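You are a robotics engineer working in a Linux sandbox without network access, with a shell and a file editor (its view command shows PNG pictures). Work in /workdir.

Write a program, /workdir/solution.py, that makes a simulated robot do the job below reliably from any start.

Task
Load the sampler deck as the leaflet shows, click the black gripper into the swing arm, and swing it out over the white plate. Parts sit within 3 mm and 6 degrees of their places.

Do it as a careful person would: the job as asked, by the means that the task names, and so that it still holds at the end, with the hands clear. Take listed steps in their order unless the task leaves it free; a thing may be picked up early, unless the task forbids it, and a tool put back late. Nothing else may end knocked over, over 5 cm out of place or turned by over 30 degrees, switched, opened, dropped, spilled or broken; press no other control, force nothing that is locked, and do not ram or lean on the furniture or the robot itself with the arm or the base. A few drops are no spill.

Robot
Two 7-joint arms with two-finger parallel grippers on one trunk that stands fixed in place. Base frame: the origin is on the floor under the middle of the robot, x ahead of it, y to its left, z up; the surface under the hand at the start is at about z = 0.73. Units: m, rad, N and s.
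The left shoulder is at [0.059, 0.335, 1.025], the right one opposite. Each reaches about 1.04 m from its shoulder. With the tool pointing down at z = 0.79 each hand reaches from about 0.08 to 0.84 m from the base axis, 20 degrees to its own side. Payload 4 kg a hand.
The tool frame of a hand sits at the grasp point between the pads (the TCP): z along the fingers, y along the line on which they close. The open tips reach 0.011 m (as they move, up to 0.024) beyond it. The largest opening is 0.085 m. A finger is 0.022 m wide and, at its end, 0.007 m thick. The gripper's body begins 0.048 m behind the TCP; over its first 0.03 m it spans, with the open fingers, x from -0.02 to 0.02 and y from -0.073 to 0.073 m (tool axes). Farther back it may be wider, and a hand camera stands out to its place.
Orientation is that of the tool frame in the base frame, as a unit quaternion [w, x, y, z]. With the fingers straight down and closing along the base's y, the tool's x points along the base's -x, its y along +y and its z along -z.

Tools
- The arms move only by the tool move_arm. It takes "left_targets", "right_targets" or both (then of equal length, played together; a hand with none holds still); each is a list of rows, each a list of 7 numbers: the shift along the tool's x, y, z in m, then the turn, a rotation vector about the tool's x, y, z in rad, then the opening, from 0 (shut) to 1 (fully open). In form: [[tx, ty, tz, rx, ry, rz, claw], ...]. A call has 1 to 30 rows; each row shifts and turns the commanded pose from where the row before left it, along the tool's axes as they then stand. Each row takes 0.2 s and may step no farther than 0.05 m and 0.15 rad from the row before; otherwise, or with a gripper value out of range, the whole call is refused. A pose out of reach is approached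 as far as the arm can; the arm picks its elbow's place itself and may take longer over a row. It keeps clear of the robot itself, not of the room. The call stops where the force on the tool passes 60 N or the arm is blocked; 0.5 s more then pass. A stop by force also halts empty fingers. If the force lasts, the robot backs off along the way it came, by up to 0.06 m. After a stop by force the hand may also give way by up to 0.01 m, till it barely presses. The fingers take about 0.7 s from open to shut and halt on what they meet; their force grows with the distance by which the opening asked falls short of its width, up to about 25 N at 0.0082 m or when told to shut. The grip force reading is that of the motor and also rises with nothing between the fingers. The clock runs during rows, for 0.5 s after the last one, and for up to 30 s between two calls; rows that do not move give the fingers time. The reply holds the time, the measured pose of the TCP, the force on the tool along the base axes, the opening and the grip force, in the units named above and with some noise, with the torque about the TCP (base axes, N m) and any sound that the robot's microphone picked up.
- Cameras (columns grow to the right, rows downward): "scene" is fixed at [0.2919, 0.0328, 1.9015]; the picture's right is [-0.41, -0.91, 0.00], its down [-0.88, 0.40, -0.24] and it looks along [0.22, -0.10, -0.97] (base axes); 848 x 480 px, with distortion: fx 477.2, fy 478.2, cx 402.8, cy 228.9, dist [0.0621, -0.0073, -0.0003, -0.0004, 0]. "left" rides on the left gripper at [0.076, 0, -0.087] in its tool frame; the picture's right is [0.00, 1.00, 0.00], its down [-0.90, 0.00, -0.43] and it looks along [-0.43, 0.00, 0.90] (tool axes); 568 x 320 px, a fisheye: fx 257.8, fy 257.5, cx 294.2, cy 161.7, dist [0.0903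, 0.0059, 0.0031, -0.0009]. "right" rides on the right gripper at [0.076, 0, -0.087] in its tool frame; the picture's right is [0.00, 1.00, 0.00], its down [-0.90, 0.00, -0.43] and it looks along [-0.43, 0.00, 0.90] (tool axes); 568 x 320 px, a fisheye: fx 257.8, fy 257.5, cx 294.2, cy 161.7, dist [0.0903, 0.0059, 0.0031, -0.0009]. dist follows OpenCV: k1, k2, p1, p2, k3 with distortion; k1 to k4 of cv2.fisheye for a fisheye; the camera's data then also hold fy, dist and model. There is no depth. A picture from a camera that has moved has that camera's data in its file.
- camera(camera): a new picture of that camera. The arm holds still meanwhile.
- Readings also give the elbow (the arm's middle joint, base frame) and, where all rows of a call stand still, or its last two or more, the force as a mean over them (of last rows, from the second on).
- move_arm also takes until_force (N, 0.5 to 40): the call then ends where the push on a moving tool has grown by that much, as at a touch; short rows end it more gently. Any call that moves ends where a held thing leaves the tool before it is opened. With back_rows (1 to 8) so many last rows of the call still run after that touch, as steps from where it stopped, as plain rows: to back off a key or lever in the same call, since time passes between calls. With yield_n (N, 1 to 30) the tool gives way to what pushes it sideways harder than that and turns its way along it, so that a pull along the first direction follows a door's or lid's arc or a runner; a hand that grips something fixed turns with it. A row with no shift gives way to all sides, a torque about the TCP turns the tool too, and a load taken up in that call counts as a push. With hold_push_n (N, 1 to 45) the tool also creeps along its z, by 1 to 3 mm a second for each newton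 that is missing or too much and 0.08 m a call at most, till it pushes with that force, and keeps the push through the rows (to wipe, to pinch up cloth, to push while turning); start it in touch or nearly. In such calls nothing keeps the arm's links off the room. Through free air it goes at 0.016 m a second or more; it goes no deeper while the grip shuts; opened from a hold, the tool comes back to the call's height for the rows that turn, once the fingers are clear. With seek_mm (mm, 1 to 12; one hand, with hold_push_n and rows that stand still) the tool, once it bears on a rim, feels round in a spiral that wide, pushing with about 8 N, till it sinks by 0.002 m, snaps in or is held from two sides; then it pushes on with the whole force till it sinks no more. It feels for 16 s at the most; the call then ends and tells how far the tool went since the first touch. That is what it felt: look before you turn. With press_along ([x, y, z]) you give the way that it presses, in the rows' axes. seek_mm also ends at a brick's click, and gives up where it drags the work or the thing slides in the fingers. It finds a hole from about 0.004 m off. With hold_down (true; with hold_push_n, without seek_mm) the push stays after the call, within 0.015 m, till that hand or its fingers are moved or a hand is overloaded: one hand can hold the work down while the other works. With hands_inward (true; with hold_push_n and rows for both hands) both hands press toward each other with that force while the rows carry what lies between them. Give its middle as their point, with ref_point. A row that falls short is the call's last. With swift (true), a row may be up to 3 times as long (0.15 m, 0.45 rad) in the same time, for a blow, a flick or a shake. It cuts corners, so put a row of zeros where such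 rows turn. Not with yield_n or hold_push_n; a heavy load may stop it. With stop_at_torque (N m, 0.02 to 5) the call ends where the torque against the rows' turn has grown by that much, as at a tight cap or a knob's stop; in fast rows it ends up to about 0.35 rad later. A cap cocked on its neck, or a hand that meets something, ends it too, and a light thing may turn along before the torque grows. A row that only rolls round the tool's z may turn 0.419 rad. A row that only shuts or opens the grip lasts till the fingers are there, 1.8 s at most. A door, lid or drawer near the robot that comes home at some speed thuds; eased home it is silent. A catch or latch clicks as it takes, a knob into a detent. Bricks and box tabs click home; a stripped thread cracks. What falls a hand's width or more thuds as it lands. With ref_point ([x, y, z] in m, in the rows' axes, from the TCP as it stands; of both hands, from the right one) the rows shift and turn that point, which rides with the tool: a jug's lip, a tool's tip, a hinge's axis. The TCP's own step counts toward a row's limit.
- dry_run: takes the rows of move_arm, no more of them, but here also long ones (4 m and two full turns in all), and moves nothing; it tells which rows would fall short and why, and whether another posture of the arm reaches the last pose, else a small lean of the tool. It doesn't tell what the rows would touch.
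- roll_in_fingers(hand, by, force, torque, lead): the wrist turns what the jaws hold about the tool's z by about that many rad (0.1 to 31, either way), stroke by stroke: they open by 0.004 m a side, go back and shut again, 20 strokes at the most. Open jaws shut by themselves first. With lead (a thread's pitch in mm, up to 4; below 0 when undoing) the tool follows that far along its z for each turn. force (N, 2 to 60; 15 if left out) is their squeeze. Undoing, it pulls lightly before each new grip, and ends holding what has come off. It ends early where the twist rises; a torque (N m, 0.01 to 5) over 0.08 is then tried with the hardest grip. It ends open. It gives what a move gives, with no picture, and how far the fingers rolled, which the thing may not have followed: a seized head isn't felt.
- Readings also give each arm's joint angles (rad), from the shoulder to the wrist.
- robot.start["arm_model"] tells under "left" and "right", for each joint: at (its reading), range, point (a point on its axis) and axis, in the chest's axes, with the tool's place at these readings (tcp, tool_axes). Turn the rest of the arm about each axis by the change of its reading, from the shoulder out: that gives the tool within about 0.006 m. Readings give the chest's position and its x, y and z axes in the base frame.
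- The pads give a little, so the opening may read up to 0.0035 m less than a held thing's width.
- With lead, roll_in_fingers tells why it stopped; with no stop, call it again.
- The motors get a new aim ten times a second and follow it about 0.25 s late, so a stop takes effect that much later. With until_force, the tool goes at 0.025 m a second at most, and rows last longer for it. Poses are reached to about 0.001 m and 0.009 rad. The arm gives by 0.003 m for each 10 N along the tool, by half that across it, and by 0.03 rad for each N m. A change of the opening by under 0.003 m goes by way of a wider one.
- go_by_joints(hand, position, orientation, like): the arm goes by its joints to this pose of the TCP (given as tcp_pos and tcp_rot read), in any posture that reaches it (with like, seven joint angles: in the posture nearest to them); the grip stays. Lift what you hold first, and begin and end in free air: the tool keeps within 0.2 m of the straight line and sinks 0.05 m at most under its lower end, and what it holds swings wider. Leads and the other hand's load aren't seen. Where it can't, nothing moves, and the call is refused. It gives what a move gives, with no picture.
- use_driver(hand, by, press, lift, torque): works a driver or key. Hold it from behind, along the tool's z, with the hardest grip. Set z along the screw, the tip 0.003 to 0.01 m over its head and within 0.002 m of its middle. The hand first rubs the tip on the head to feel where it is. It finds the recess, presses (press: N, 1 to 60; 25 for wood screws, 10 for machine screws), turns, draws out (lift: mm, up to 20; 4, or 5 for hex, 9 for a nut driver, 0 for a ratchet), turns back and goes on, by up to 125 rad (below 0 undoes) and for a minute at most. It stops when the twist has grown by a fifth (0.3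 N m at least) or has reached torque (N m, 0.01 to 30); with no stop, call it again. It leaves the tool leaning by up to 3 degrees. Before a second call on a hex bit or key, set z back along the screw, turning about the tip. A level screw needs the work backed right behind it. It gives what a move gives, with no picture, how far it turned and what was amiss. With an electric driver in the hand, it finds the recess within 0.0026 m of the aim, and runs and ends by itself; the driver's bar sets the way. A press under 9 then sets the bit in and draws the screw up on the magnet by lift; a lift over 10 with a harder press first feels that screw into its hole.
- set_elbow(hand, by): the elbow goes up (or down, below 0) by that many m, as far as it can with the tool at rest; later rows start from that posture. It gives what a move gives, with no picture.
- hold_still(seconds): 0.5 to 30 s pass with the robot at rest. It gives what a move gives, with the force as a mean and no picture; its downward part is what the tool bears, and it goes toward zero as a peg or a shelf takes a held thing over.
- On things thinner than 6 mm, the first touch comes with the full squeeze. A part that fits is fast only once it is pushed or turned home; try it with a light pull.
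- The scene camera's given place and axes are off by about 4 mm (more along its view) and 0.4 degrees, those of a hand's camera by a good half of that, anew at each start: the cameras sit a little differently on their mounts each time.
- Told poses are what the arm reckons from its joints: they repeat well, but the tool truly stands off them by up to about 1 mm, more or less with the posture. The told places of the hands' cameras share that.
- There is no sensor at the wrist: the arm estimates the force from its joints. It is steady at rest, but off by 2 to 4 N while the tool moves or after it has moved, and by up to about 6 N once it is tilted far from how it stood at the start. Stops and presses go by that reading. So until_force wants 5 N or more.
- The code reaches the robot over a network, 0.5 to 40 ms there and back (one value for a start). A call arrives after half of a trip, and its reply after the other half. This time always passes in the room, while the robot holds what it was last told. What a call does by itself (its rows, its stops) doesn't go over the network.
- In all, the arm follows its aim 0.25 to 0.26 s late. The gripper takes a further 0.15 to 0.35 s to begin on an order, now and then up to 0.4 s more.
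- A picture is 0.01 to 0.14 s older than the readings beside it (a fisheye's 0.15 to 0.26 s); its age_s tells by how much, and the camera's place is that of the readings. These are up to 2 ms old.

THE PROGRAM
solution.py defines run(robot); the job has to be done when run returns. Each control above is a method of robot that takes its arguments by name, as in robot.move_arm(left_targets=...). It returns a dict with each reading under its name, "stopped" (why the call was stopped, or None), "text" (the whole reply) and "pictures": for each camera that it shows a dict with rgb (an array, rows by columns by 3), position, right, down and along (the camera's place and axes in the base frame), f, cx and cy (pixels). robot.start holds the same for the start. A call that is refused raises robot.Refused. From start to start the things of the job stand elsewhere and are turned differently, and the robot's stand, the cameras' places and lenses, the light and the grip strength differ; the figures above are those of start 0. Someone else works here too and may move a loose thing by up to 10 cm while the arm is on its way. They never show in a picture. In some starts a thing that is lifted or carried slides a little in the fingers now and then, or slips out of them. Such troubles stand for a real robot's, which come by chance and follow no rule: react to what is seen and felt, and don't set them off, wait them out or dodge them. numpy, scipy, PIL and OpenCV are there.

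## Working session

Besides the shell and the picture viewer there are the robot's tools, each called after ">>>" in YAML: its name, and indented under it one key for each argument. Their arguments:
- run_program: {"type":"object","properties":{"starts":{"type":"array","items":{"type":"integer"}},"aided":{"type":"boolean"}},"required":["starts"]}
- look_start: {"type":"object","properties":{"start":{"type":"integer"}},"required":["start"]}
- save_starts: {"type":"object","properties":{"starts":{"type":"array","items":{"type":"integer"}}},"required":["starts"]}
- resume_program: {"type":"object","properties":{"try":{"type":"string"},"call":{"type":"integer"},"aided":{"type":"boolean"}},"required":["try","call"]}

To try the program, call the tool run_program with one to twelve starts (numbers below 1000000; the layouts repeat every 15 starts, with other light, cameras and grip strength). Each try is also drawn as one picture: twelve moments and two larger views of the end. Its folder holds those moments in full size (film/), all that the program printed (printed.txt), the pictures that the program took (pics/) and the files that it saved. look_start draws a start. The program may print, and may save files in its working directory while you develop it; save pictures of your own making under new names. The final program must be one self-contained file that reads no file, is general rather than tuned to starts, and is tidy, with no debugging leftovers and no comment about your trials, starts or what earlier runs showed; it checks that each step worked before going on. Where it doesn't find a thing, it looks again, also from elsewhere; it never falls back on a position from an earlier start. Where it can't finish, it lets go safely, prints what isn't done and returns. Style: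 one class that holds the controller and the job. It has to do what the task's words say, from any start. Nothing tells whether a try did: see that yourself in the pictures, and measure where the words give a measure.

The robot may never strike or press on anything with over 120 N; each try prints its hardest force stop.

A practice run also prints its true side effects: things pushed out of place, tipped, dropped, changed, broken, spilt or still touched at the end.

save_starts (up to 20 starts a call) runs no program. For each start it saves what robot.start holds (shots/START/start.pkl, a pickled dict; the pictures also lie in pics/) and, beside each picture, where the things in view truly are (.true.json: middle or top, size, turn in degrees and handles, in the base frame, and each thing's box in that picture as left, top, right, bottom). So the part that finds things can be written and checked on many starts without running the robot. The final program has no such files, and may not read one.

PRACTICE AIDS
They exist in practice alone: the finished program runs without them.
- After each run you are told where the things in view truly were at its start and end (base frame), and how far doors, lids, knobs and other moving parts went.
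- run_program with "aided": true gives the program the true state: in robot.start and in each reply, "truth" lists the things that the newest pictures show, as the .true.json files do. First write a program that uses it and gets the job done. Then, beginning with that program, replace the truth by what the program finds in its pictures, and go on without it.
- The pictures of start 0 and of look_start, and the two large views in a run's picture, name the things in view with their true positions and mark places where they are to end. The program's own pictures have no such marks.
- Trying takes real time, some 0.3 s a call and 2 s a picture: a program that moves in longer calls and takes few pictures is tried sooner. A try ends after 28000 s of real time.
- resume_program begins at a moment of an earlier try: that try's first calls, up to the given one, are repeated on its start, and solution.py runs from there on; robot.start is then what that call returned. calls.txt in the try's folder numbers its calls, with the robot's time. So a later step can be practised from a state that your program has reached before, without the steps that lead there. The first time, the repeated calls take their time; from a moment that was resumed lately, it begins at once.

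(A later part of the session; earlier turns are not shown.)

>>> run_program:
  starts: [160,161,162,163,164,165,166,167,168,169,170,171]

```text
start 160: the program ran to its end; ended at 499 s after 263 calls; force stops 0; side effects: none; picture: runs/056_start160/film.png
truly, at the start (base frame, m): tip rack middle [0.5, 0.181, 0.757], turned 40.0 degrees; tube block middle [0.407, -0.03, 0.745], turned -2.0 degrees; blue trough middle [0.752, 0.263, 0.751], turned 89.0 degrees; orange trough middle [0.603, 0.102, 0.751], turned -178.0 degrees; assay plate middle [0.752, -0.493, 0.739], turned -105.0 degrees; plate cover middle [0.901, -0.475, 0.741], turned 10.0 degrees; dye vial middle [0.52, -0.49, 0.761], turned -151.0 degrees; waste cup middle [0.689, -0.391, 0.757], turned -14.0 degrees; red cryo tube middle [0.479, -0.063, 0.762], turned -52.0 degrees; yellow cryo tube middle [0.965, 0.161, 0.762], turned -171.0 degrees; green cryo tube middle [0.717, 0.203, 0.762], turned -75.0 degrees; purple cryo tube middle [0.759, 0.154, 0.762], turned 122.0 degrees; plate gripper middle [0.47, -0.143, 0.782], turned 105.0 degrees; blue fitting middle [0.461, 0.418, 0.736], turned 0.0 degrees; green fitting middle [0.498, 0.43, 0.736], turned 0.0 degrees; yellow fitting middle [0.424, 0.43, 0.736], turned 0.0 degrees
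truly, at the end (base frame, m): tip rack middle [0.645, -0.025, 0.769], turned 90.0 degrees; tube block middle [0.645, -0.094, 0.757], turned 90.0 degrees; blue trough middle [0.645, -0.15, 0.763], turned 90.0 degrees; orange trough middle [0.645, -0.202, 0.763], turned 90.0 degrees; assay plate middle [0.645, -0.275, 0.751], turned -90.0 degrees; plate cover middle [0.644, -0.275, 0.763], turned 90.0 degrees; dye vial middle [0.748, -0.12, 0.773], turned -151.0 degrees; waste cup middle [0.748, -0.035, 0.77], turned 30.0 degrees; red cryo tube middle [0.606, -0.095, 0.778], turned -142.0 degrees; yellow cryo tube middle [0.633, -0.094, 0.778], turned -150.0 degrees; green cryo tube middle [0.659, -0.095, 0.778], turned -121.0 degrees; purple cryo tube middle [0.686, -0.094, 0.778], turned 122.0 degrees; plate gripper middle [0.66, -0.275, 0.832], turned 0.0 degrees; yellow fitting middle [0.424, 0.43, 0.736], turned 0.0 degrees; red fitting middle [0.35, 0.43, 0.736], turned 0.0 degrees; white fitting middle [0.387, 0.418, 0.736], turned 0.0 degrees
truly, parts that move: swing arm turns from 0 (shut) to 90 (open) degrees: 0 at the start, 0 to 90 on the way, 90 at the end
Setback with the plate cover: stopped in row 20 (right hand): the held thing left the tool; the commanded pose is now the measured one.
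The deck is loaded and the gripper is swung out over the plate.

start 161: the program ran to its end; ended at 653 s after 340 calls; force stops 0; side effects: none; picture: runs/056_start161/film.png
truly, at the start (base frame, m): tip rack middle [0.623, 0.186, 0.757], turned -41.0 degrees; tube block middle [0.491, 0.152, 0.745], turned -87.0 degrees; blue trough middle [0.291, -0.05, 0.751], turned 1.0 degrees; orange trough middle [0.551, 0.321, 0.751], turned -99.0 degrees; assay plate middle [0.393, -0.173, 0.739], turned -6.0 degrees; plate cover middle [0.567, -0.372, 0.741], turned -96.0 degrees; dye vial middle [0.871, -0.453, 0.761], turned -68.0 degrees; waste cup middle [0.746, -0.532, 0.757], turned 160.0 degrees; red cryo tube middle [0.813, 0.17, 0.762], turned 152.0 degrees; yellow cryo tube middle [0.708, -0.101, 0.762], turned -106.0 degrees; green cryo tube middle [0.806, 0.248, 0.762], turned -3.0 degrees; purple cryo tube middle [0.714, -0.051, 0.762], turned -123.0 degrees; plate gripper middle [0.646, -0.46, 0.782], turned -94.0 degrees; swing arm middle [0.655, -0.25, 0.849], turned to 0.0 degrees (shut 0.0, open 90.0); roller middle [0.495, -0.551, 0.742], turned -90.0 degrees; roller middle [0.495, -0.593, 0.742], turned -90.0 degrees
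truly, at the end (base frame, m): tip rack middle [0.545, 0.025, 0.769], turned 90.0 degrees; tube block middle [0.545, -0.043, 0.757], turned -90.0 degrees; blue trough middle [0.545, -0.1, 0.763], turned -90.0 degrees; orange trough middle [0.545, -0.152, 0.763], turned -90.0 degrees; assay plate middle [0.545, -0.225, 0.751], turned 90.0 degrees; plate cover middle [0.544, -0.225, 0.763], turned 90.0 degrees; dye vial middle [0.646, -0.07, 0.773], turned -8.0 degrees; waste cup middle [0.647, 0.015, 0.77], turned -131.0 degrees; red cryo tube middle [0.505, -0.043, 0.778], turned 168.0 degrees; yellow cryo tube middle [0.532, -0.043, 0.778], turned -91.0 degrees; green cryo tube middle [0.559, -0.043, 0.778], turned -3.0 degrees; purple cryo tube middle [0.586, -0.044, 0.778], turned -48.0 degrees; plate gripper middle [0.56, -0.225, 0.832], turned 0.0 degrees; roller middle [0.495, -0.551, 0.742], turned -90.0 degrees; roller middle [0.495, -0.593, 0.742], turned -90.0 degrees; roller middle [0.495, -0.635, 0.742], turned -90.0 degrees
truly, parts that move: swing arm turns from 0 (shut) to 90 (open) degrees: 0 at the start, 0 to 90 on the way, 90 at the end
Setback with the assay plate: stopped in row 17 (right hand): the held thing left the tool; the commanded pose is now the measured one.
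Setback with the plate cover: it jams.
The deck is loaded and the gripper is swung out over the plate.

start 162: the program ran to its end; ended at 570 s after 290 calls; force stops 0; side effects: none; picture: runs/056_start162/film.png
truly, at the start (base frame, m): tip rack middle [0.37, 0.151, 0.757], turned 28.0 degrees; tube block middle [0.363, -0.05, 0.745], turned 38.0 degrees; blue trough middle [0.558, 0.055, 0.751], turned -93.0 degrees; orange trough middle [0.54, 0.221, 0.751], turned -108.0 degrees; assay plate middle [0.39, -0.263, 0.739], turned 110.0 degrees; plate cover middle [0.635, -0.412, 0.741], turned -97.0 degrees; dye vial middle [0.728, -0.292, 0.761], turned 32.0 degrees; waste cup middle [0.755, -0.524, 0.757], turned 32.0 degrees; red cryo tube middle [0.648, 0.221, 0.762], turned -179.0 degrees; yellow cryo tube middle [0.721, 0.269, 0.762], turned 141.0 degrees; green cryo tube middle [0.464, 0.111, 0.762], turned 174.0 degrees; purple cryo tube middle [0.681, 0.084, 0.762], turned 138.0 degrees; plate gripper middle [0.597, -0.518, 0.782], turned -139.0 degrees; swing arm middle [0.655, -0.3, 0.849], turned to 0.0 degrees (shut 0.0, open 90.0); cryo tube stand middle [0.74, 0.125, 0.742], turned -90.0 degrees; green fitting middle [0.398, 0.43, 0.736], turned 0.0 degrees
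truly, at the end (base frame, m): tip rack middle [0.545, -0.025, 0.769], turned 90.0 degrees; tube block middle [0.545, -0.094, 0.757], turned 90.0 degrees; blue trough middle [0.545, -0.15, 0.763], turned -90.0 degrees; orange trough middle [0.545, -0.202, 0.763], turned -89.0 degrees; assay plate middle [0.545, -0.275, 0.751], turned -90.0 degrees; plate cover middle [0.546, -0.274, 0.763], turned 90.0 degrees; dye vial middle [0.647, -0.12, 0.773], turned 62.0 degrees; waste cup middle [0.647, -0.035, 0.77], turned 121.0 degrees; red cryo tube middle [0.506, -0.094, 0.778], turned -164.0 degrees; yellow cryo tube middle [0.533, -0.094, 0.778], turned 141.0 degrees; green cryo tube middle [0.559, -0.094, 0.778], turned -126.0 degrees; purple cryo tube middle [0.586, -0.094, 0.778], turned 48.0 degrees; plate gripper middle [0.56, -0.275, 0.832], turned 0.0 degrees; roller middle [0.495, -0.601, 0.742], turned -90.0 degrees; roller middle [0.495, -0.643, 0.742], turned -90.0 degrees; green fitting middle [0.398, 0.43, 0.736], turned 0.0 degrees
truly, parts that move: swing arm turns from 0 (shut) to 90 (open) degrees: 0 at the start, 0 to 90 on the way, 90 at the end
Setback with the tube block: it is not where it was.
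Setback with the plate cover: it is not where it was.
The deck is loaded and the gripper is swung out over the plate.

start 163: the program ran to its end; ended at 638 s after 332 calls; force stops 0; side effects: none; picture: runs/056_start163/film.png
truly, at the start (base frame, m): tip rack middle [0.417, 0.267, 0.757], turned -141.0 degrees; tube block middle [0.373, -0.079, 0.745], turned -36.0 degrees; blue trough middle [0.392, 0.14, 0.751], turned 125.0 degrees; orange trough middle [0.742, 0.365, 0.751], turned 57.0 degrees; assay plate middle [0.387, -0.344, 0.739], turned 100.0 degrees; plate cover middle [0.568, -0.385, 0.741], turned -107.0 degrees; dye vial middle [0.552, -0.294, 0.761], turned -40.0 degrees; waste cup middle [0.835, -0.378, 0.757], turned -91.0 degrees; red cryo tube middle [0.594, 0.242, 0.762], turned 149.0 degrees; yellow cryo tube middle [0.545, 0.279, 0.762], turned 96.0 degrees; green cryo tube middle [0.55, 0.169, 0.762], turned 162.0 degrees; purple cryo tube middle [0.856, 0.217, 0.762], turned -124.0 degrees; plate gripper middle [0.46, -0.211, 0.782], turned 49.0 degrees; swing arm middle [0.655, -0.2, 0.849], turned to 0.0 degrees (shut 0.0, open 90.0); cryo tube stand middle [0.74, 0.225, 0.742], turned -90.0 degrees; roller middle [0.495, -0.501, 0.742], turned -90.0 degrees
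truly, at the end (base frame, m): tip rack middle [0.545, 0.075, 0.769], turned -90.0 degrees; tube block middle [0.545, 0.006, 0.757], turned -90.0 degrees; blue trough middle [0.545, -0.05, 0.763], turned -90.0 degrees; orange trough middle [0.545, -0.102, 0.763], turned 90.0 degrees; assay plate middle [0.545, -0.175, 0.751], turned -90.0 degrees; plate cover middle [0.546, -0.174, 0.763], turned -90.0 degrees; dye vial middle [0.647, -0.02, 0.773], turned 5.0 degrees; waste cup middle [0.647, 0.065, 0.77], turned -61.0 degrees; red cryo tube middle [0.505, 0.006, 0.778], turned 52.0 degrees; yellow cryo tube middle [0.531, 0.007, 0.778], turned 95.0 degrees; green cryo tube middle [0.558, 0.006, 0.778], turned -123.0 degrees; purple cryo tube middle [0.586, 0.006, 0.778], turned 116.0 degrees; plate gripper middle [0.56, -0.175, 0.832], turned 0.0 degrees; green fitting middle [0.398, 0.53, 0.736], turned 0.0 degrees; blue fitting middle [0.361, 0.518, 0.736], turned 0.0 degrees; roller middle [0.495, -0.543, 0.742], turned -90.0 degrees
truly, parts that move: swing arm turns from 0 (shut) to 90 (open) degrees: 0 at the start, 0 to 90 on the way, 90 at the end
Setback with the red tube: stopped in row 9 (left hand): the held thing left the tool; the commanded pose is now the measured one.
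Setback with the plate cover: it has turned too far in the fingers.
The deck is loaded and the gripper is swung out over the plate.

start 164: the program ran to its end; ended at 482 s after 245 calls; force stops 0; side effects: none; picture: runs/056_start164/film.png
truly, at the start (base frame, m): tip rack middle [0.543, 0.124, 0.757], turned 95.0 degrees; tube block middle [0.373, 0.007, 0.745], turned -169.0 degrees; blue trough middle [0.632, 0.287, 0.751], turned -122.0 degrees; orange trough middle [0.363, 0.232, 0.751], turned 74.0 degrees; assay plate middle [0.528, -0.501, 0.739], turned -137.0 degrees; plate cover middle [0.591, -0.39, 0.741], turned -86.0 degrees; dye vial middle [0.717, -0.313, 0.761], turned 160.0 degrees; waste cup middle [0.715, -0.496, 0.757], turned -168.0 degrees; red cryo tube middle [0.3, 0.031, 0.762], turned 140.0 degrees; yellow cryo tube middle [0.629, 0.15, 0.762], turned 3.0 degrees; green cryo tube middle [0.516, 0.222, 0.762], turned 167.0 degrees; purple cryo tube middle [0.439, -0.06, 0.762], turned -172.0 degrees; plate gripper middle [0.383, -0.147, 0.782], turned 109.0 degrees; swing arm middle [0.655, -0.3, 0.849], turned to 0.0 degrees (shut 0.0, open 90.0); blue fitting middle [0.361, 0.418, 0.736], turned 0.0 degrees; green fitting middle [0.398, 0.43, 0.736], turned 0.0 degrees
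truly, at the end (base frame, m): tip rack middle [0.545, -0.025, 0.769], turned 90.0 degrees; tube block middle [0.545, -0.094, 0.757], turned 90.0 degrees; blue trough middle [0.545, -0.15, 0.763], turned -90.0 degrees; orange trough middle [0.545, -0.202, 0.763], turned -90.0 degrees; assay plate middle [0.545, -0.275, 0.751], turned -90.0 degrees; plate cover middle [0.544, -0.275, 0.763], turned -90.0 degrees; dye vial middle [0.647, -0.12, 0.773], turned -80.0 degrees; waste cup middle [0.647, -0.035, 0.77], turned 177.0 degrees; red cryo tube middle [0.505, -0.094, 0.778], turned -130.0 degrees; yellow cryo tube middle [0.531, -0.095, 0.778], turned 138.0 degrees; green cryo tube middle [0.559, -0.095, 0.778], turned 93.0 degrees; purple cryo tube middle [0.585, -0.094, 0.778], turned -52.0 degrees; plate gripper middle [0.56, -0.275, 0.832], turned 1.0 degrees; roller middle [0.495, -0.601, 0.742], turned -90.0 degrees; roller middle [0.495, -0.643, 0.742], turned -90.0 degrees; green fitting middle [0.398, 0.43, 0.736], turned 0.0 degrees
truly, parts that move: swing arm turns from 0 (shut) to 90 (open) degrees: 0 at the start, 0 to 90 on the way, 90 at the end
The deck is loaded and the gripper is swung out over the plate.

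start 165: the program ran to its end; ended at 478 s after 251 calls; force stops 0; side effects: none; picture: runs/056_start165/film.png
truly, at the start (base frame, m): tip rack middle [0.479, 0.198, 0.757], turned 39.0 degrees; tube block middle [0.406, -0.036, 0.745], turned -43.0 degrees; blue trough middle [0.559, 0.398, 0.751], turned -135.0 degrees; orange trough middle [0.64, 0.258, 0.751], turned -64.0 degrees; assay plate middle [0.498, -0.441, 0.739], turned -98.0 degrees; plate cover middle [0.681, -0.322, 0.741], turned -118.0 degrees; dye vial middle [0.721, -0.433, 0.761], turned 23.0 degrees; waste cup middle [0.928, -0.39, 0.757], turned 35.0 degrees; red cryo tube middle [0.885, 0.189, 0.762], turned 45.0 degrees; yellow cryo tube middle [0.837, 0.199, 0.762], turned 163.0 degrees; green cryo tube middle [0.629, 0.152, 0.762], turned -175.0 degrees; purple cryo tube middle [0.669, 0.18, 0.762], turned 117.0 degrees; plate gripper middle [0.463, -0.205, 0.782], turned 50.0 degrees; swing arm middle [0.705, -0.2, 0.849], turned to 0.0 degrees (shut 0.0, open 90.0); cryo tube stand middle [0.79, 0.225, 0.742], turned -90.0 degrees; blue fitting middle [0.411, 0.518, 0.736], turned 0.0 degrees
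truly, at the end (base frame, m): tip rack middle [0.595, 0.075, 0.769], turned 90.0 degrees; tube block middle [0.595, 0.006, 0.757], turned 90.0 degrees; blue trough middle [0.595, -0.05, 0.763], turned 90.0 degrees; orange trough middle [0.595, -0.102, 0.763], turned -90.0 degrees; assay plate middle [0.595, -0.175, 0.751], turned -90.0 degrees; plate cover middle [0.594, -0.175, 0.763], turned -90.0 degrees; dye vial middle [0.697, -0.02, 0.773], turned 68.0 degrees; waste cup middle [0.697, 0.065, 0.77], turned 23.0 degrees; red cryo tube middle [0.555, 0.006, 0.778], turned 60.0 degrees; yellow cryo tube middle [0.581, 0.006, 0.778], turned 177.0 degrees; green cryo tube middle [0.608, 0.006, 0.778], turned -175.0 degrees; purple cryo tube middle [0.635, 0.006, 0.778], turned 12.0 degrees; plate gripper middle [0.61, -0.175, 0.832], turned 0.0 degrees; blue fitting middle [0.411, 0.518, 0.736], turned 0.0 degrees; yellow fitting middle [0.374, 0.53, 0.736], turned 0.0 degrees; green fitting middle [0.448, 0.53, 0.736], turned 0.0 degrees
truly, parts that move: swing arm turns from 0 (shut) to 90 (open) degrees: 0 at the start, 0 to 90 on the way, 90 at the end
The deck is loaded and the gripper is swung out over the plate.

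start 166: the program ran to its end; ended at 502 s after 256 calls; force stops 0; side effects: none; picture: runs/056_start166/film.png
truly, at the start (base frame, m): tip rack middle [0.568, 0.345, 0.757], turned -164.0 degrees; tube block middle [0.638, 0.2, 0.745], turned 90.0 degrees; blue trough middle [0.66, 0.336, 0.751], turned -174.0 degrees; orange trough middle [0.391, 0.046, 0.751], turned 6.0 degrees; assay plate middle [0.667, -0.288, 0.739], turned -89.0 degrees; plate cover middle [0.428, -0.356, 0.741], turned 142.0 degrees; dye vial middle [0.445, -0.114, 0.761], turned 0.0 degrees; waste cup middle [0.785, -0.314, 0.757], turned -101.0 degrees; red cryo tube middle [0.732, 0.382, 0.762], turned 159.0 degrees; yellow cryo tube middle [0.829, 0.223, 0.762], turned -14.0 degrees; green cryo tube middle [0.716, -0.073, 0.762], turned 163.0 degrees; purple cryo tube middle [0.716, 0.091, 0.762], turned -14.0 degrees; plate gripper middle [0.349, -0.14, 0.782], turned -140.0 degrees; swing arm middle [0.655, -0.15, 0.849], turned to 0.0 degrees (shut 0.0, open 90.0); roller middle [0.495, -0.451, 0.742], turned -90.0 degrees; deck leaflet middle [0.848, -0.023, 0.863], turned -90.0 degrees
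truly, at the end (base frame, m): tip rack middle [0.545, 0.125, 0.769], turned -90.0 degrees; tube block middle [0.545, 0.056, 0.757], turned 90.0 degrees; blue trough middle [0.545, 0.0, 0.763], turned -90.0 degrees; orange trough middle [0.545, -0.052, 0.763], turned 90.0 degrees; assay plate middle [0.545, -0.125, 0.751], turned -90.0 degrees; plate cover middle [0.545, -0.125, 0.763], turned -90.0 degrees; dye vial middle [0.648, 0.03, 0.773], turned 89.0 degrees; waste cup middle [0.647, 0.115, 0.77], turned -55.0 degrees; red cryo tube middle [0.504, 0.056, 0.778], turned 159.0 degrees; yellow cryo tube middle [0.532, 0.056, 0.778], turned 46.0 degrees; green cryo tube middle [0.559, 0.057, 0.778], turned 162.0 degrees; purple cryo tube middle [0.586, 0.056, 0.778], turned -104.0 degrees; plate gripper middle [0.56, -0.125, 0.832], turned 0.0 degrees; green fitting middle [0.398, 0.58, 0.736], turned 0.0 degrees; blue fitting middle [0.361, 0.568, 0.736], turned 0.0 degrees; roller middle [0.495, -0.535, 0.742], turned -90.0 degrees
truly, parts that move: swing arm turns from 0 (shut) to 90 (open) degrees: 0 at the start, 0 to 90 on the way, 90 at the end
Setback with the waste cup: it is not where it was.
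The deck is loaded and the gripper is swung out over the plate.

start 167: the program ran to its end; ended at 490 s after 247 calls; force stops 0; side effects: none; picture: runs/056_start167/film.png
truly, at the start (base frame, m): tip rack middle [0.372, -0.025, 0.757], turned -58.0 degrees; tube block middle [0.45, 0.284, 0.745], turned -14.0 degrees; blue trough middle [0.624, 0.201, 0.751], turned 94.0 degrees; orange trough middle [0.359, 0.107, 0.751], turned 99.0 degrees; assay plate middle [0.569, -0.402, 0.739], turned -155.0 degrees; plate cover middle [0.718, -0.366, 0.741], turned 117.0 degrees; dye vial middle [0.601, -0.27, 0.761], turned -124.0 degrees; waste cup middle [0.878, -0.356, 0.757], turned -150.0 degrees; red cryo tube middle [0.619, 0.264, 0.762], turned -170.0 degrees; yellow cryo tube middle [0.669, 0.288, 0.762], turned 115.0 degrees; green cryo tube middle [0.797, 0.356, 0.762], turned -89.0 degrees; purple cryo tube middle [0.447, 0.149, 0.762], turned 66.0 degrees; plate gripper middle [0.468, -0.243, 0.782], turned -142.0 degrees; swing arm middle [0.655, -0.2, 0.849], turned to 0.0 degrees (shut 0.0, open 90.0); cryo tube stand middle [0.74, 0.225, 0.742], turned -90.0 degrees; roller middle [0.495, -0.501, 0.742], turned -90.0 degrees
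truly, at the end (base frame, m): tip rack middle [0.545, 0.075, 0.769], turned 90.0 degrees; tube block middle [0.545, 0.006, 0.757], turned 90.0 degrees; blue trough middle [0.545, -0.05, 0.763], turned -90.0 degrees; orange trough middle [0.545, -0.102, 0.763], turned 90.0 degrees; assay plate middle [0.545, -0.174, 0.751], turned -90.0 degrees; plate cover middle [0.546, -0.174, 0.763], turned 90.0 degrees; dye vial middle [0.646, -0.02, 0.773], turned -153.0 degrees; waste cup middle [0.647, 0.066, 0.77], turned -90.0 degrees; red cryo tube middle [0.505, 0.006, 0.778], turned -35.0 degrees; yellow cryo tube middle [0.532, 0.006, 0.778], turned 115.0 degrees; green cryo tube middle [0.558, 0.006, 0.778], turned -89.0 degrees; purple cryo tube middle [0.586, 0.006, 0.778], turned 6.0 degrees; plate gripper middle [0.56, -0.175, 0.832], turned 0.0 degrees; green fitting middle [0.398, 0.53, 0.736], turned 0.0 degrees; blue fitting middle [0.361, 0.518, 0.736], turned 0.0 degrees; roller middle [0.495, -0.543, 0.742], turned -90.0 degrees
truly, parts that move: swing arm turns from 0 (shut) to 90 (open) degrees: 0 at the start, 0 to 90 on the way, 90 at the end
The deck is loaded and the gripper is swung out over the plate.

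start 168: the program ran to its end; ended at 511 s after 263 calls; force stops 0; side effects: none; picture: runs/056_start168/film.png
truly, at the start (base frame, m): tip rack middle [0.593, 0.283, 0.757], turned 85.0 degrees; tube block middle [0.65, 0.162, 0.745], turned 85.0 degrees; blue trough middle [0.429, 0.201, 0.751], turned 178.0 degrees; orange trough middle [0.699, 0.284, 0.751], turned -148.0 degrees; assay plate middle [0.632, -0.296, 0.739], turned -106.0 degrees; plate cover middle [0.822, -0.362, 0.741], turned -64.0 degrees; dye vial middle [0.645, -0.416, 0.761], turned -13.0 degrees; waste cup middle [0.836, -0.457, 0.757], turned 95.0 degrees; red cryo tube middle [0.457, 0.34, 0.762], turned 52.0 degrees; yellow cryo tube middle [0.93, 0.173, 0.762], turned -180.0 degrees; green cryo tube middle [0.435, 0.094, 0.762], turned 50.0 degrees; purple cryo tube middle [0.51, 0.319, 0.762], turned 100.0 degrees; plate gripper middle [0.428, -0.053, 0.782], turned -101.0 degrees; swing arm middle [0.705, -0.2, 0.849], turned to 0.0 degrees (shut 0.0, open 90.0); blue fitting middle [0.411, 0.518, 0.736], turned 0.0 degrees; green fitting middle [0.448, 0.53, 0.736], turned 0.0 degrees
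truly, at the end (base frame, m): tip rack middle [0.595, 0.075, 0.769], turned 90.0 degrees; tube block middle [0.595, 0.006, 0.757], turned 90.0 degrees; blue trough middle [0.595, -0.05, 0.763], turned 90.0 degrees; orange trough middle [0.595, -0.102, 0.763], turned 90.0 degrees; assay plate middle [0.595, -0.175, 0.751], turned -90.0 degrees; plate cover middle [0.596, -0.174, 0.763], turned -90.0 degrees; dye vial middle [0.696, -0.02, 0.773], turned 33.0 degrees; waste cup middle [0.696, 0.065, 0.77], turned 155.0 degrees; red cryo tube middle [0.555, 0.005, 0.778], turned 171.0 degrees; yellow cryo tube middle [0.582, 0.006, 0.778], turned -150.0 degrees; green cryo tube middle [0.608, 0.006, 0.778], turned 125.0 degrees; purple cryo tube middle [0.636, 0.006, 0.778], turned 69.0 degrees; plate gripper middle [0.61, -0.175, 0.832], turned 0.0 degrees; blue fitting middle [0.411, 0.518, 0.736], turned 0.0 degrees; yellow fitting middle [0.374, 0.53, 0.736], turned 0.0 degrees; green fitting middle [0.448, 0.53, 0.736], turned 0.0 degrees
truly, parts that move: swing arm turns from 0 (shut) to 90 (open) degrees: 0 at the start, 0 to 90 on the way, 90 at the end
The deck is loaded and the gripper is swung out over the plate.

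start 169: the program ran to its end; ended at 513 s after 264 calls; force stops 0; side effects: none; picture: runs/056_start169/film.png
truly, at the start (base frame, m): tip rack middle [0.595, 0.398, 0.757], turned 5.0 degrees; tube block middle [0.439, 0.052, 0.745], turned 104.0 degrees; blue trough middle [0.762, 0.142, 0.751], turned -171.0 degrees; orange trough middle [0.451, 0.257, 0.751], turned -169.0 degrees; assay plate middle [0.723, -0.375, 0.739], turned -148.0 degrees; plate cover middle [0.672, -0.258, 0.741], turned -85.0 degrees; dye vial middle [0.597, -0.333, 0.761], turned 6.0 degrees; waste cup middle [0.831, -0.305, 0.757], turned 79.0 degrees; red cryo tube middle [0.64, 0.207, 0.762], turned -97.0 degrees; yellow cryo tube middle [0.722, 0.388, 0.762], turned 88.0 degrees; green cryo tube middle [0.669, 0.333, 0.762], turned -142.0 degrees; purple cryo tube middle [0.882, 0.225, 0.762], turned -64.0 degrees; plate gripper middle [0.493, -0.353, 0.782], turned -146.0 degrees; swing arm middle [0.705, -0.15, 0.849], turned to 0.0 degrees (shut 0.0, open 90.0)
truly, at the end (base frame, m): tip rack middle [0.595, 0.125, 0.769], turned 90.0 degrees; tube block middle [0.595, 0.056, 0.757], turned -90.0 degrees; blue trough middle [0.595, 0.0, 0.763], turned -90.0 degrees; orange trough middle [0.595, -0.052, 0.763], turned 90.0 degrees; assay plate middle [0.595, -0.125, 0.751], turned -90.0 degrees; plate cover middle [0.594, -0.125, 0.763], turned -90.0 degrees; dye vial middle [0.697, 0.03, 0.773], turned -8.0 degrees; waste cup middle [0.698, 0.116, 0.77], turned 95.0 degrees; red cryo tube middle [0.554, 0.056, 0.778], turned 8.0 degrees; yellow cryo tube middle [0.581, 0.055, 0.778], turned 118.0 degrees; green cryo tube middle [0.608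, 0.056, 0.778], turned -36.0 degrees; purple cryo tube middle [0.636, 0.055, 0.778], turned -124.0 degrees; plate gripper middle [0.61, -0.125, 0.832], turned 0.0 degrees; blue fitting middle [0.411, 0.568, 0.736], turned 0.0 degrees; yellow fitting middle [0.374, 0.58, 0.736], turned 0.0 degrees; green fitting middle [0.448, 0.58, 0.736], turned 0.0 degrees
truly, parts that move: swing arm turns from 0 (shut) to 90 (open) degrees: 0 at the start, 0 to 90 on the way, 90 at the end
Setback with the orange trough: the grip has the wrong width.
The deck is loaded and the gripper is swung out over the plate.

start 170: the program ran to its end; ended at 646 s after 326 calls; force stops 0; side effects: none; picture: runs/056_start170/film.png
truly, at the start (base frame, m): tip rack middle [0.329, 0.205, 0.757], turned -30.0 degrees; tube block middle [0.557, 0.385, 0.745], turned 80.0 degrees; blue trough middle [0.646, 0.537, 0.751], turned -68.0 degrees; orange trough middle [0.669, 0.384, 0.751], turned -32.0 degrees; assay plate middle [0.85, -0.167, 0.739], turned 113.0 degrees; plate cover middle [0.55, -0.149, 0.741], turned -70.0 degrees; dye vial middle [0.799, -0.274, 0.761], turned 116.0 degrees; waste cup middle [0.674, -0.073, 0.757], turned -152.0 degrees; red cryo tube middle [0.796, 0.442, 0.762], turned 164.0 degrees; yellow cryo tube middle [0.714, 0.247, 0.762], turned -15.0 degrees; green cryo tube middle [0.722, 0.081, 0.762], turned 169.0 degrees; purple cryo tube middle [0.791, 0.574, 0.762], turned -152.0 degrees; plate gripper middle [0.346, 0.085, 0.782], turned 137.0 degrees; swing arm middle [0.655, 0.0, 0.849], turned to 0.0 degrees (shut 0.0, open 90.0); roller middle [0.495, -0.301, 0.742], turned -90.0 degrees; roller middle [0.495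, -0.343, 0.742], turned -90.0 degrees
truly, at the end (base frame, m): tip rack middle [0.545, 0.275, 0.769], turned 90.0 degrees; tube block middle [0.545, 0.206, 0.757], turned 90.0 degrees; blue trough middle [0.545, 0.15, 0.763], turned -90.0 degrees; orange trough middle [0.545, 0.098, 0.763], turned -90.0 degrees; assay plate middle [0.545, 0.025, 0.751], turned 90.0 degrees; plate cover middle [0.544, 0.025, 0.763], turned 90.0 degrees; dye vial middle [0.646, 0.179, 0.773], turned -168.0 degrees; waste cup middle [0.648, 0.265, 0.77], turned 148.0 degrees; red cryo tube middle [0.505, 0.206, 0.778], turned 149.0 degrees; yellow cryo tube middle [0.532, 0.207, 0.778], turned -15.0 degrees; green cryo tube middle [0.559, 0.206, 0.778], turned 168.0 degrees; purple cryo tube middle [0.586, 0.205, 0.778], turned 73.0 degrees; plate gripper middle [0.56, 0.025, 0.832], turned 0.0 degrees; rotor disc middle [0.525, -0.66, 0.739], turned -90.0 degrees; roller middle [0.495, -0.385, 0.742], turned -90.0 degrees; cover nut middle [0.535, -0.75, 0.738], turned 90.0 degrees
truly, parts that move: swing arm turns from 0 (shut) to 90 (open) degrees: 0 at the start, 0 to 90 on the way, 90 at the end
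Setback with the orange trough: stopped in row 10 (left hand): the held thing left the tool; the commanded pose is now the measured one.
Setback with the orange trough: it has turned too far in the fingers.
The deck is loaded and the gripper is swung out over the plate.

start 171: the program ran to its end; ended at 513 s after 266 calls; force stops 0; side effects: none; picture: runs/056_start171/film.png
truly, at the start (base frame, m): tip rack middle [0.403, 0.0, 0.757], turned 79.0 degrees; tube block middle [0.41, 0.23, 0.745], turned 6.0 degrees; blue trough middle [0.434, 0.093, 0.751], turned 121.0 degrees; orange trough middle [0.633, 0.258, 0.751], turned -83.0 degrees; assay plate middle [0.652, -0.386, 0.739], turned -109.0 degrees; plate cover middle [0.652, -0.237, 0.741], turned -85.0 degrees; dye vial middle [0.653, -0.309, 0.761], turned 12.0 degrees; waste cup middle [0.804, -0.403, 0.757], turned 176.0 degrees; red cryo tube middle [0.721, 0.342, 0.762], turned -141.0 degrees; yellow cryo tube middle [0.532, 0.276, 0.762], turned -15.0 degrees; green cryo tube middle [0.867, 0.154, 0.762], turned 20.0 degrees; purple cryo tube middle [0.666, 0.175, 0.762], turned 116.0 degrees; plate gripper middle [0.403, -0.19, 0.782], turned 55.0 degrees; swing arm middle [0.705, -0.15, 0.849], turned to 0.0 degrees (shut 0.0, open 90.0)
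truly, at the end (base frame, m): tip rack middle [0.595, 0.125, 0.769], turned 90.0 degrees; tube block middle [0.595, 0.056, 0.757], turned -90.0 degrees; blue trough middle [0.595, 0.0, 0.763], turned -90.0 degrees; orange trough middle [0.595, -0.052, 0.763], turned -90.0 degrees; assay plate middle [0.595, -0.124, 0.751], turned -90.0 degrees; plate cover middle [0.596, -0.124, 0.763], turned -90.0 degrees; dye vial middle [0.697, 0.03, 0.773], turned 132.0 degrees; waste cup middle [0.696, 0.115, 0.77], turned -121.0 degrees; red cryo tube middle [0.554, 0.056, 0.778], turned -7.0 degrees; yellow cryo tube middle [0.582, 0.056, 0.778], turned -15.0 degrees; green cryo tube middle [0.609, 0.056, 0.778], turned 35.0 degrees; purple cryo tube middle [0.636, 0.056, 0.778], turned 101.0 degrees; plate gripper middle [0.61, -0.125, 0.832], turned 0.0 degrees; blue fitting middle [0.411, 0.568, 0.736], turned 0.0 degrees; yellow fitting middle [0.374, 0.58, 0.736], turned 0.0 degrees; green fitting middle [0.448, 0.58, 0.736], turned 0.0 degrees
truly, parts that move: swing arm turns from 0 (shut) to 90 (open) degrees: 0 at the start, 0 to 90 on the way, 90 at the end
Setback with the tube block: stopped in row 11 (left hand): the held thing left the tool; the commanded pose is now the measured one.
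The deck is loaded and the gripper is swung out over the plate.
```

```bash
cd /workdir && python dev/ends.py 056 && ls runs/056_start160 && cat dev/ends.py | head -30; for d in runs/056_*; do echo $d; cat $d/printed.txt | head -8; done
```

```text
calls.txt
film
film.png
pics
printed.txt
solution.py
import sys,glob,cv2,numpy as np,os
# ends.py RUN : one close end picture (second of the last three) for every start of a run
ims=[]
for d in sorted(glob.glob(f'runs/{sys.argv[1]}_start*')):
    f=sorted(glob.glob(d+'/pics/*.png'),key=lambda f:int(os.path.basename(f).split('_')[0]))[-2]
    im=cv2.imread(f)[:290,44:524].copy(); cv2.putText(im,d.split('_')[-1],(4,18),0,0.6,(0,255,255),2); ims.append(im)
while len(ims)%4: ims.append(np.zeros_like(ims[0]))
cv2.imwrite('v/a.png',np.vstack([np.hstack(ims[i:i+4]) for i in range(0,len(ims),4)]))
runs/056_start160
Setback with the plate cover: stopped in row 20 (right hand): the held thing left the tool; the commanded pose is now the measured one.
The deck is loaded and the gripper is swung out over the plate.
runs/056_start161
Setback with the assay plate: stopped in row 17 (right hand): the held thing left the tool; the commanded pose is now the measured one.
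Setback with the plate cover: it jams.
The deck is loaded and the gripper is swung out over the plate.
runs/056_start162
Setback with the tube block: it is not where it was.
Setback with the plate cover: it is not where it was.
The deck is loaded and the gripper is swung out over the plate.
runs/056_start163
Setback with the red tube: stopped in row 9 (left hand): the held thing left the tool; the commanded pose is now the measured one.
Setback with the plate cover: it has turned too far in the fingers.
The deck is loaded and the gripper is swung out over the plate.
runs/056_start164
The deck is loaded and the gripper is swung out over the plate.
runs/056_start165
The deck is loaded and the gripper is swung out over the plate.
runs/056_start166
Setback with the waste cup: it is not where it was.
The deck is loaded and the gripper is swung out over the plate.
runs/056_start167
The deck is loaded and the gripper is swung out over the plate.
runs/056_start168
The deck is loaded and the gripper is swung out over the plate.
runs/056_start169
Setback with the orange trough: the grip has the wrong width.
The deck is loaded and the gripper is swung out over the plate.
runs/056_start170
Setback with the orange trough: stopped in row 10 (left hand): the held thing left the tool; the commanded pose is now the measured one.
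Setback with the orange trough: it has turned too far in the fingers.
The deck is loaded and the gripper is swung out over the plate.
runs/056_start171
Setback with the tube block: stopped in row 11 (left hand): the held thing left the tool; the commanded pose is now the measured one.
The deck is loaded and the gripper is swung out over the plate.
```

View /workdir/v/a.png

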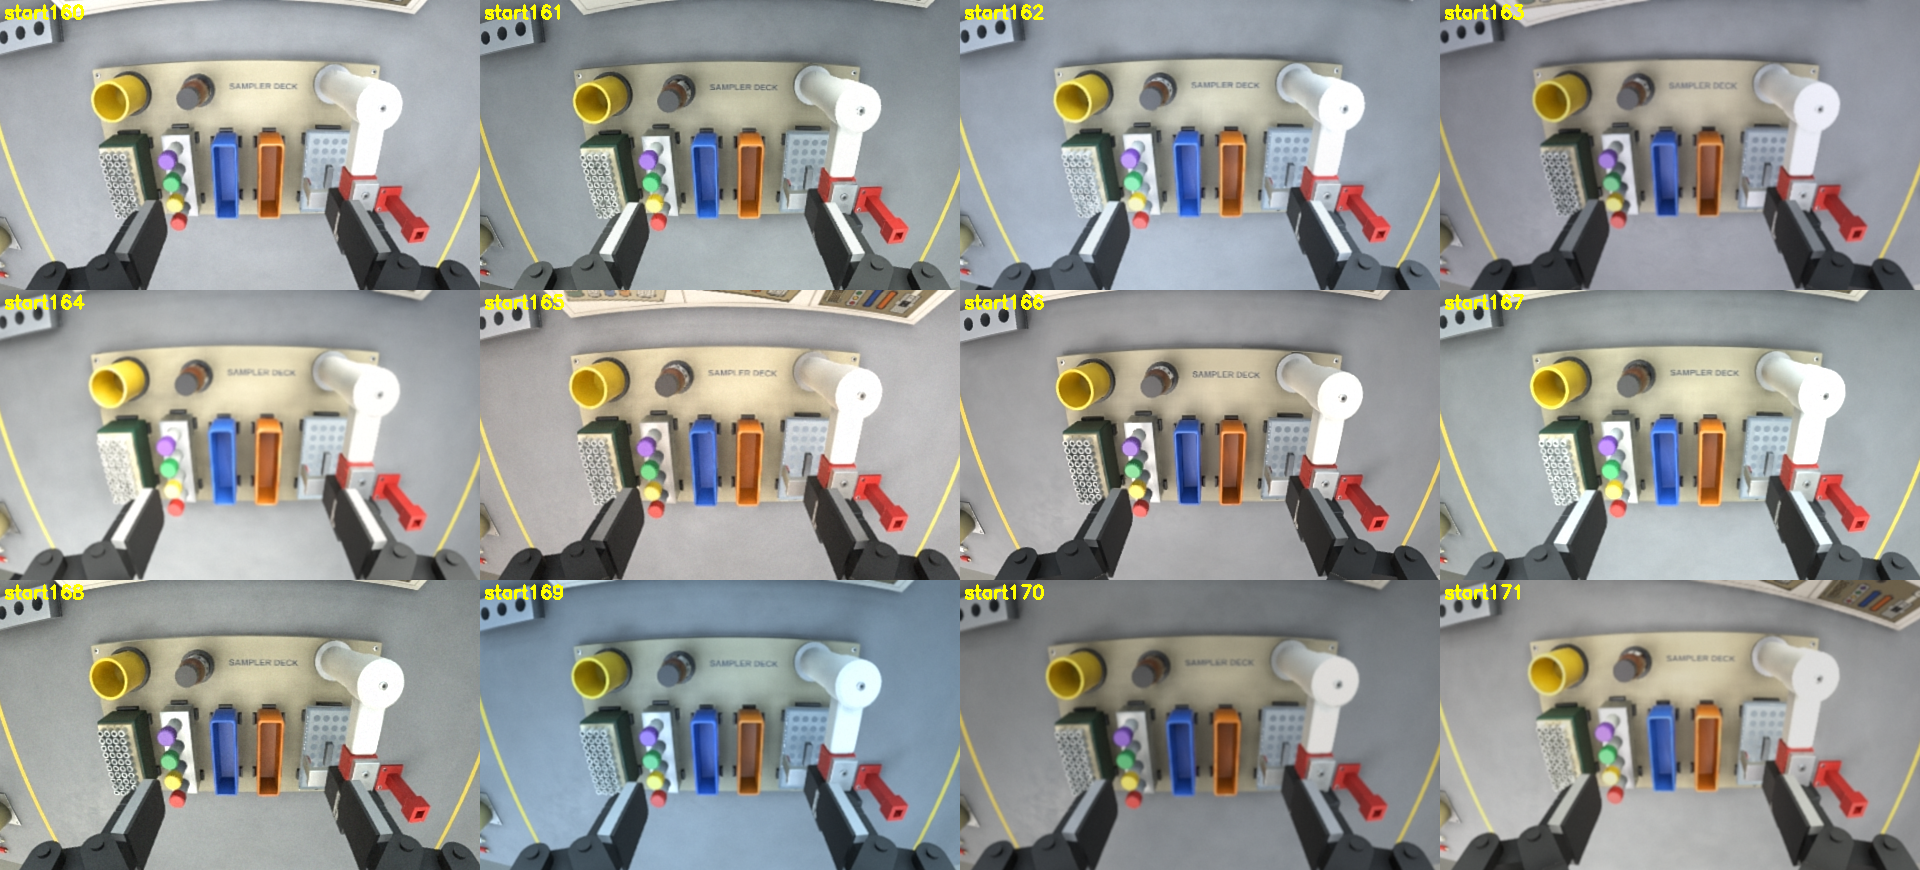

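```bash
cd /workdir && md5sum solution.py runs/056_start160/solution.py runs/054_start148/solution.py && python dev/lint.py | grep -v "^shadow \(turn\|name\)"; awk 'length>120' solution.py; echo "--- suspicious"; grep -n -i "open(\|pickle\|truth\|imwrite\|imread\|np.save\|np.load\|trial\|debug\|start [0-9]\|earlier run\|TODO\|hook" solution.py; echo "--- classes/defs"; grep -n "^class \|^def \|^import\|^from" solution.py; echo "--- prints"; grep -n "print(" solution.py; echo; head -c 1500 runs/056_start161/calls.txt; echo; grep -il "thud" runs/056_*/calls.txt runs/054_*/calls.txt
```

```text
63cad6a21bc7043f4aa982174374d64a  solution.py
63cad6a21bc7043f4aa982174374d64a  runs/056_start160/solution.py
63cad6a21bc7043f4aa982174374d64a  runs/054_start148/solution.py
missing attrs set() unused {'__init__', 'run'}
--- suspicious
670:        trial = posed(x)
671:        return np.concatenate([edge_errors(match, trial) for match in matches])
1124:        hook = Record(width=0, depth=grip.depth, aim=back @ flat(0, 0.032, 0, side * np.pi / 2))
1125:        hold = hold_pose(hook, -side * lean)
--- classes/defs
9:from contextlib import suppress
10:from functools import lru_cache
11:from itertools import combinations, permutations, product
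12:from types import SimpleNamespace as Record
14:import cv2
15:import numpy as np
16:from numpy.linalg import inv as inverse
17:from scipy.fft import fft2, ifft2
18:from scipy.optimize import linprog
19:from scipy.spatial import ConvexHull
20:from scipy.spatial.transform import Rotation
52:def unit(v):
56:def turning(vector):
61:def turn_of(pose):
66:def frame(position=(0, 0, 0), rotation=(0, 0, 0)):
74:def flat(x, y, z=0.0, yaw=0.0):
79:def moved(pose, shift):
83:def apply(pose, points):
87:def heading(pose):
91:def level_axes(across):
97:def pose_distance(a, b):
102:def wrap(angle, period=2 * np.pi):
106:def rectangle(dx, dy, x=0.0, y=0.0):
110:def bevelled(dx, dy, bevel):
116:def circle(diameter, x=0.0, y=0.0, corners=24):
122:def sample_edges(start, end, face_a, face_b, crease, inner, tone):
132:def prism(outline, low, high, pose=np.eye(4), tone=0, creases=True):
148:def mark(outline, height, pose=np.eye(4), tone=0):
156:def unseen(solid, below=np.inf):
161:def shape(*pieces):
169:def placed_solids(model, pose):
175:def scene(things):
185:def gaps(points, solids, limit):
198:def hidden(points, eye, solids, skin=0.0004):
211:def ground_under(places, solids, limit):
234:def station_pose(station):
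238:def pose_station(pose, near_yaw):
246:def told_tool(reply, hand):
252:def shifted(station, shift):
256:def arm_span(hand, station):
261:def posture(hand, station):
276:def strain(hand, station):
284:def within_reach(hand, station):
294:def viewpoint(hand, target, distance, yaw, lean_x=0.0, lean_y=0.0):
301:def interpolate(stations, step=0.047, turn=0.12):
310:def tool_rows(stations, opening):
319:def tip_reach(opening):
324:def finger_outlines(opening):
338:def hand_points(opening):
369:def deck_shape():
386:def holes(columns, rows, pitch_x, pitch_y, diameter, height, corners=8):
392:def leaflet_shape(width):
401:def block(x_range, y_range, top, bottom=0):
424:def make_grip(width, middle, floor, turn=0, cost=0.0, along=0.0, leans=LEANS):
430:def long_grips(width, length, middle, floor, high_floor):
437:def handle(width, axis, z, x=0.0, y=0.0, cost=0.0):
442:def box_handles(length, width, height):
447:def make_part(pieces, grips, handles, place, turns=(0, 180), hue=None, saturation=0.25, base="deck", depth=0.007,
465:def slot(name):
469:def trough(name, hue):
476:def tube(hole, hue):
546:def make_view(picture, hand=None, tool=None, opening=OPEN):
565:def project(view, points, pose=None):
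581:def in_sight(view, pixels):
589:def lookup(image, pixels):
595:def unobstructed(view, points, solids):
603:def match_edges(view, model, pose, reach, others=()):
636:def edge_errors(match, pose, camera=None):
641:def robust_solve(errors, weight, start, sigma, scale, rounds=3):
653:def fit_pose(views, model, pose, freedom, reaches=(6, 4, 2.5, 1.5), others=(), axes=None):
686:def edge_directions(views, xs, ys, height):
702:def search(views, model, rest, centre, span, yaws, count, cell=0.002):
733:def white_balance(views, points):
740:def colour_share(views, part, pose, others=()):
757:def nearest_views(views, pose, count=4):
764:def judged(views, part, fit, others):
770:def best_of(fits):
774:def likeliest(fits):
780:def has_room(part, pose, solids):
785:def settled(part, pose, solids, step):
795:def fallen_poses(part, pose, solids):
802:def locate(views, part, centre, span, others, rest=None):
819:def fit_close(view, part, pose, others):
827:def is_gone(view, part, pose, others):
835:def fit_held(view, part, grip, hold, freedom, reaches, drop=0.0, pitch=0.0):
849:def fit_gripped(view, part, grip, hold, pose):
856:def follow_held(view, load):
875:def fit_resting(views, part, pose, others, tilt=0.03):
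882:def polished(views, part, fit, others):
895:def unexplained(view, known):
903:def locate_fallen(views, part, centre, span, deck, others):
923:def resting_ways(part):
941:def stands(pose):
945:def is_leaning(pose):
949:def facing(part, pose, goal):
955:def misplacement(part, pose, goal):
962:def hold_pose(grip, lean):
968:def toppled_grips(part, pose):
983:def hand_station(hand, pose):
990:def backed(pose, distance=STANDOFF):
995:def crowding(poses, opening, solids):
1002:def reach_cost(hand, poses):
1012:def handicap(failures, hand, hold):
1017:def best_end(part, poses, hold, width, solids, hands):
1038:def best_transfer(part, start, goals, solids, failures):
1057:def room_round(part, pose, solids, limit):
1062:def free_spots(part, deck, solids, rest=np.eye(4), yaws=(0, 45, -45)):
1075:def plan_transfer(part, start, goal, deck, solids, failures):
1090:def deep_grips(part):
1095:def plan_swivel(part, start, solids, failures):
1114:def remoteness(pose):
1119:def plan_drawing(part, start, solids, failures):
1139:def way_up(part, pose):
1156:def plan_raising(part, start, deck, solids, failures):
1172:def plan_press(pose, solids, failures):
1185:def plan_swing(arm, angle, solids, carried, failures):
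1202:def route(hand, start, goal, points, solids, laden):
1256:class DeckLoader:
1941:def run(robot):
--- prints
1793:            print(f"Setback with the {name}: {setback}.")
1897:            print(f"Setback with the swing arm: {setback}.")
1931:            print("The deck is loaded and the gripper is swung out over the plate.")
1936:            print(f"Stopped: {trouble}. Not done: {', '.join(left)}.")

1 7.0 s move_arm
2 10.3 s move_arm
3 10.3 s camera
4 10.3 s camera
5 16.8 s move_arm
6 17.5 s move_arm
7 17.6 s camera
8 17.6 s camera
9 21.7 s move_arm
10 21.7 s camera
11 21.7 s camera
12 23.6 s move_arm
13 23.6 s camera
14 23.7 s camera
15 25.6 s move_arm
16 25.6 s camera
17 25.6 s camera
18 27.9 s move_arm
19 28.0 s camera
20 28.0 s camera
21 29.9 s move_arm
22 29.9 s camera
23 29.9 s camera
24 31.9 s move_arm
25 31.9 s camera
26 31.9 s camera
27 52.1 s move_arm
28 55.4 s move_arm
29 55.4 s camera
30 56.4 s move_arm
31 59.1 s move_arm
32 61.6 s move_arm
33 61.6 s camera
34 62.5 s move_arm
35 69.1 s move_arm
36 69.1 s camera
37 70.3 s move_arm
38 72.2 s move_arm
39 74.7 s move_arm
40 76.8 s move_arm
41 76.8 s camera
42 79.6 s set_elbow
43 84.0 s move_arm
44 84.0 s camera
45 84.9 s move_arm
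46 87.6 s move_arm
47 90.1 s move_arm
48 90.1 s camera
49 91.1 s move_arm
50 98.0 s move_arm
51 98.0 s camera
52 99.2 s move_arm
53 101.1 s move_arm
54 103.6 s move_arm
55 105.7 s move_arm
56 105.7 s camera
57 109.1 s set_elbow
58 112.8 s move_arm
59 117.3 s move_arm
60 117.3 s camera
61 118.4 s move_arm
62 121.1 s move_arm
63 123.7 s move_arm
64 123.7 s camera
65 124.6 s move_arm
66 127.5 s move_arm
67 127.5 s camera
68 128.8 s move_arm
69 130.7 s move_arm
70 133.4 s move_arm
71 135.5 s move_arm
72 135.5 s camera
73 140.1 s move_arm
74 144.5 s move_arm
75 144.5 s camera
76 145.4 s move_arm
77 148.3 s move_arm
78 150.8 s move_arm
79 150.8 s camera
80 151.8 s move_arm
81 156.4 s move_arm
```

View /workdir/runs/056_start161/film.png

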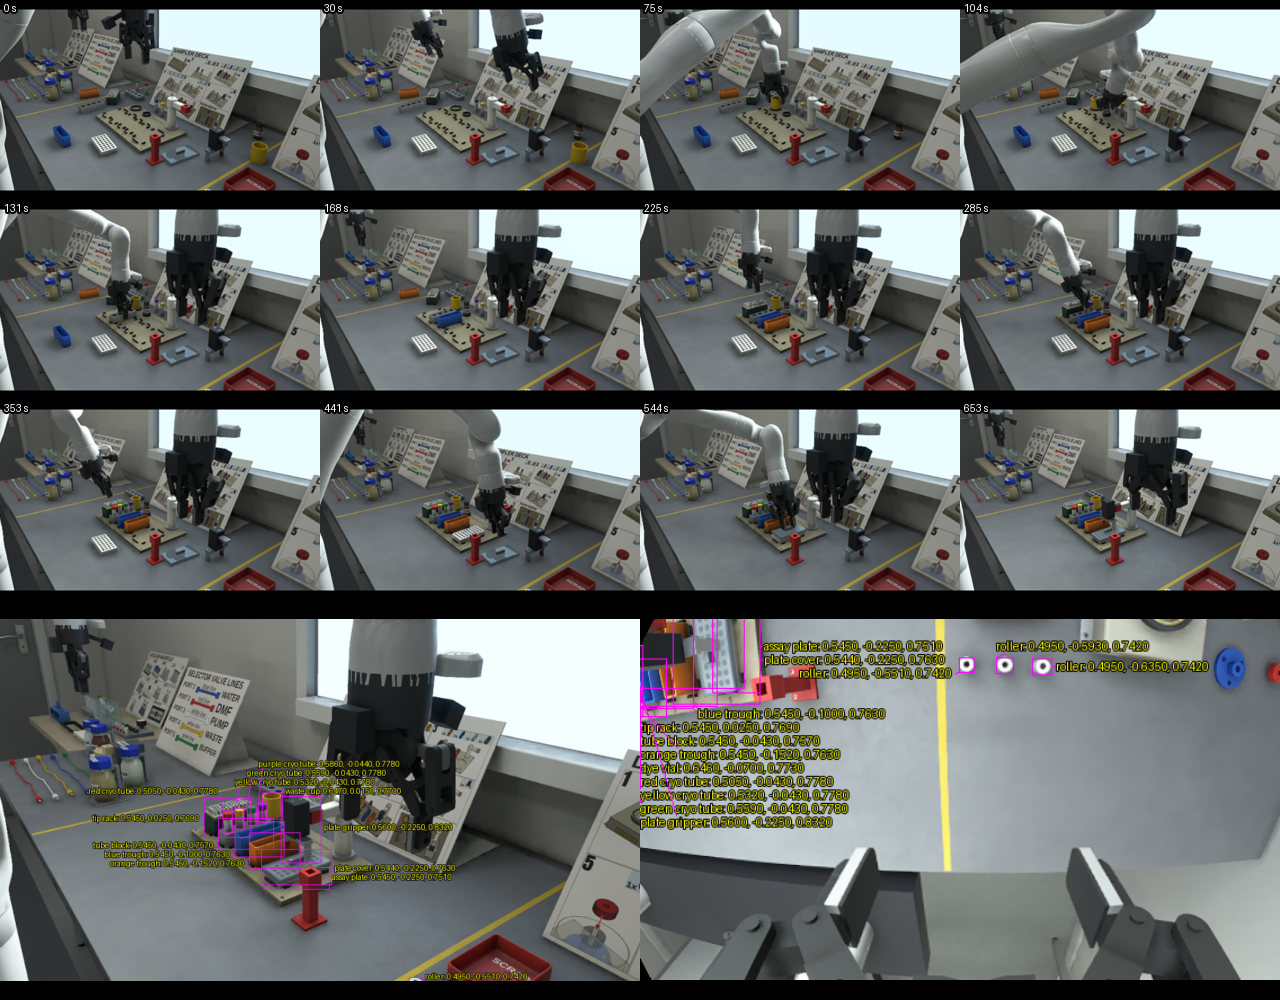

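```bash
cd /workdir && cat runs/054_*/printed.txt runs/056_*/printed.txt | sed -E 's/^Setback with the [^:]*: //; s/stopped in row [0-9]+ \([a-z]+ hand\): //' | sort | uniq -c | sort -rn; python -c "import ast;ast.parse(open('solution.py').read());print('ok')"; md5sum solution.py
```

```text
     24 The deck is loaded and the gripper is swung out over the plate.
      8 the held thing left the tool; the commanded pose is now the measured one.
      4 the grip has the wrong width.
      3 it is not where it was.
      2 it has turned too far in the fingers.
      1 it jams.
      1 it is not seen in the fingers.
ok
63cad6a21bc7043f4aa982174374d64a  solution.py
```

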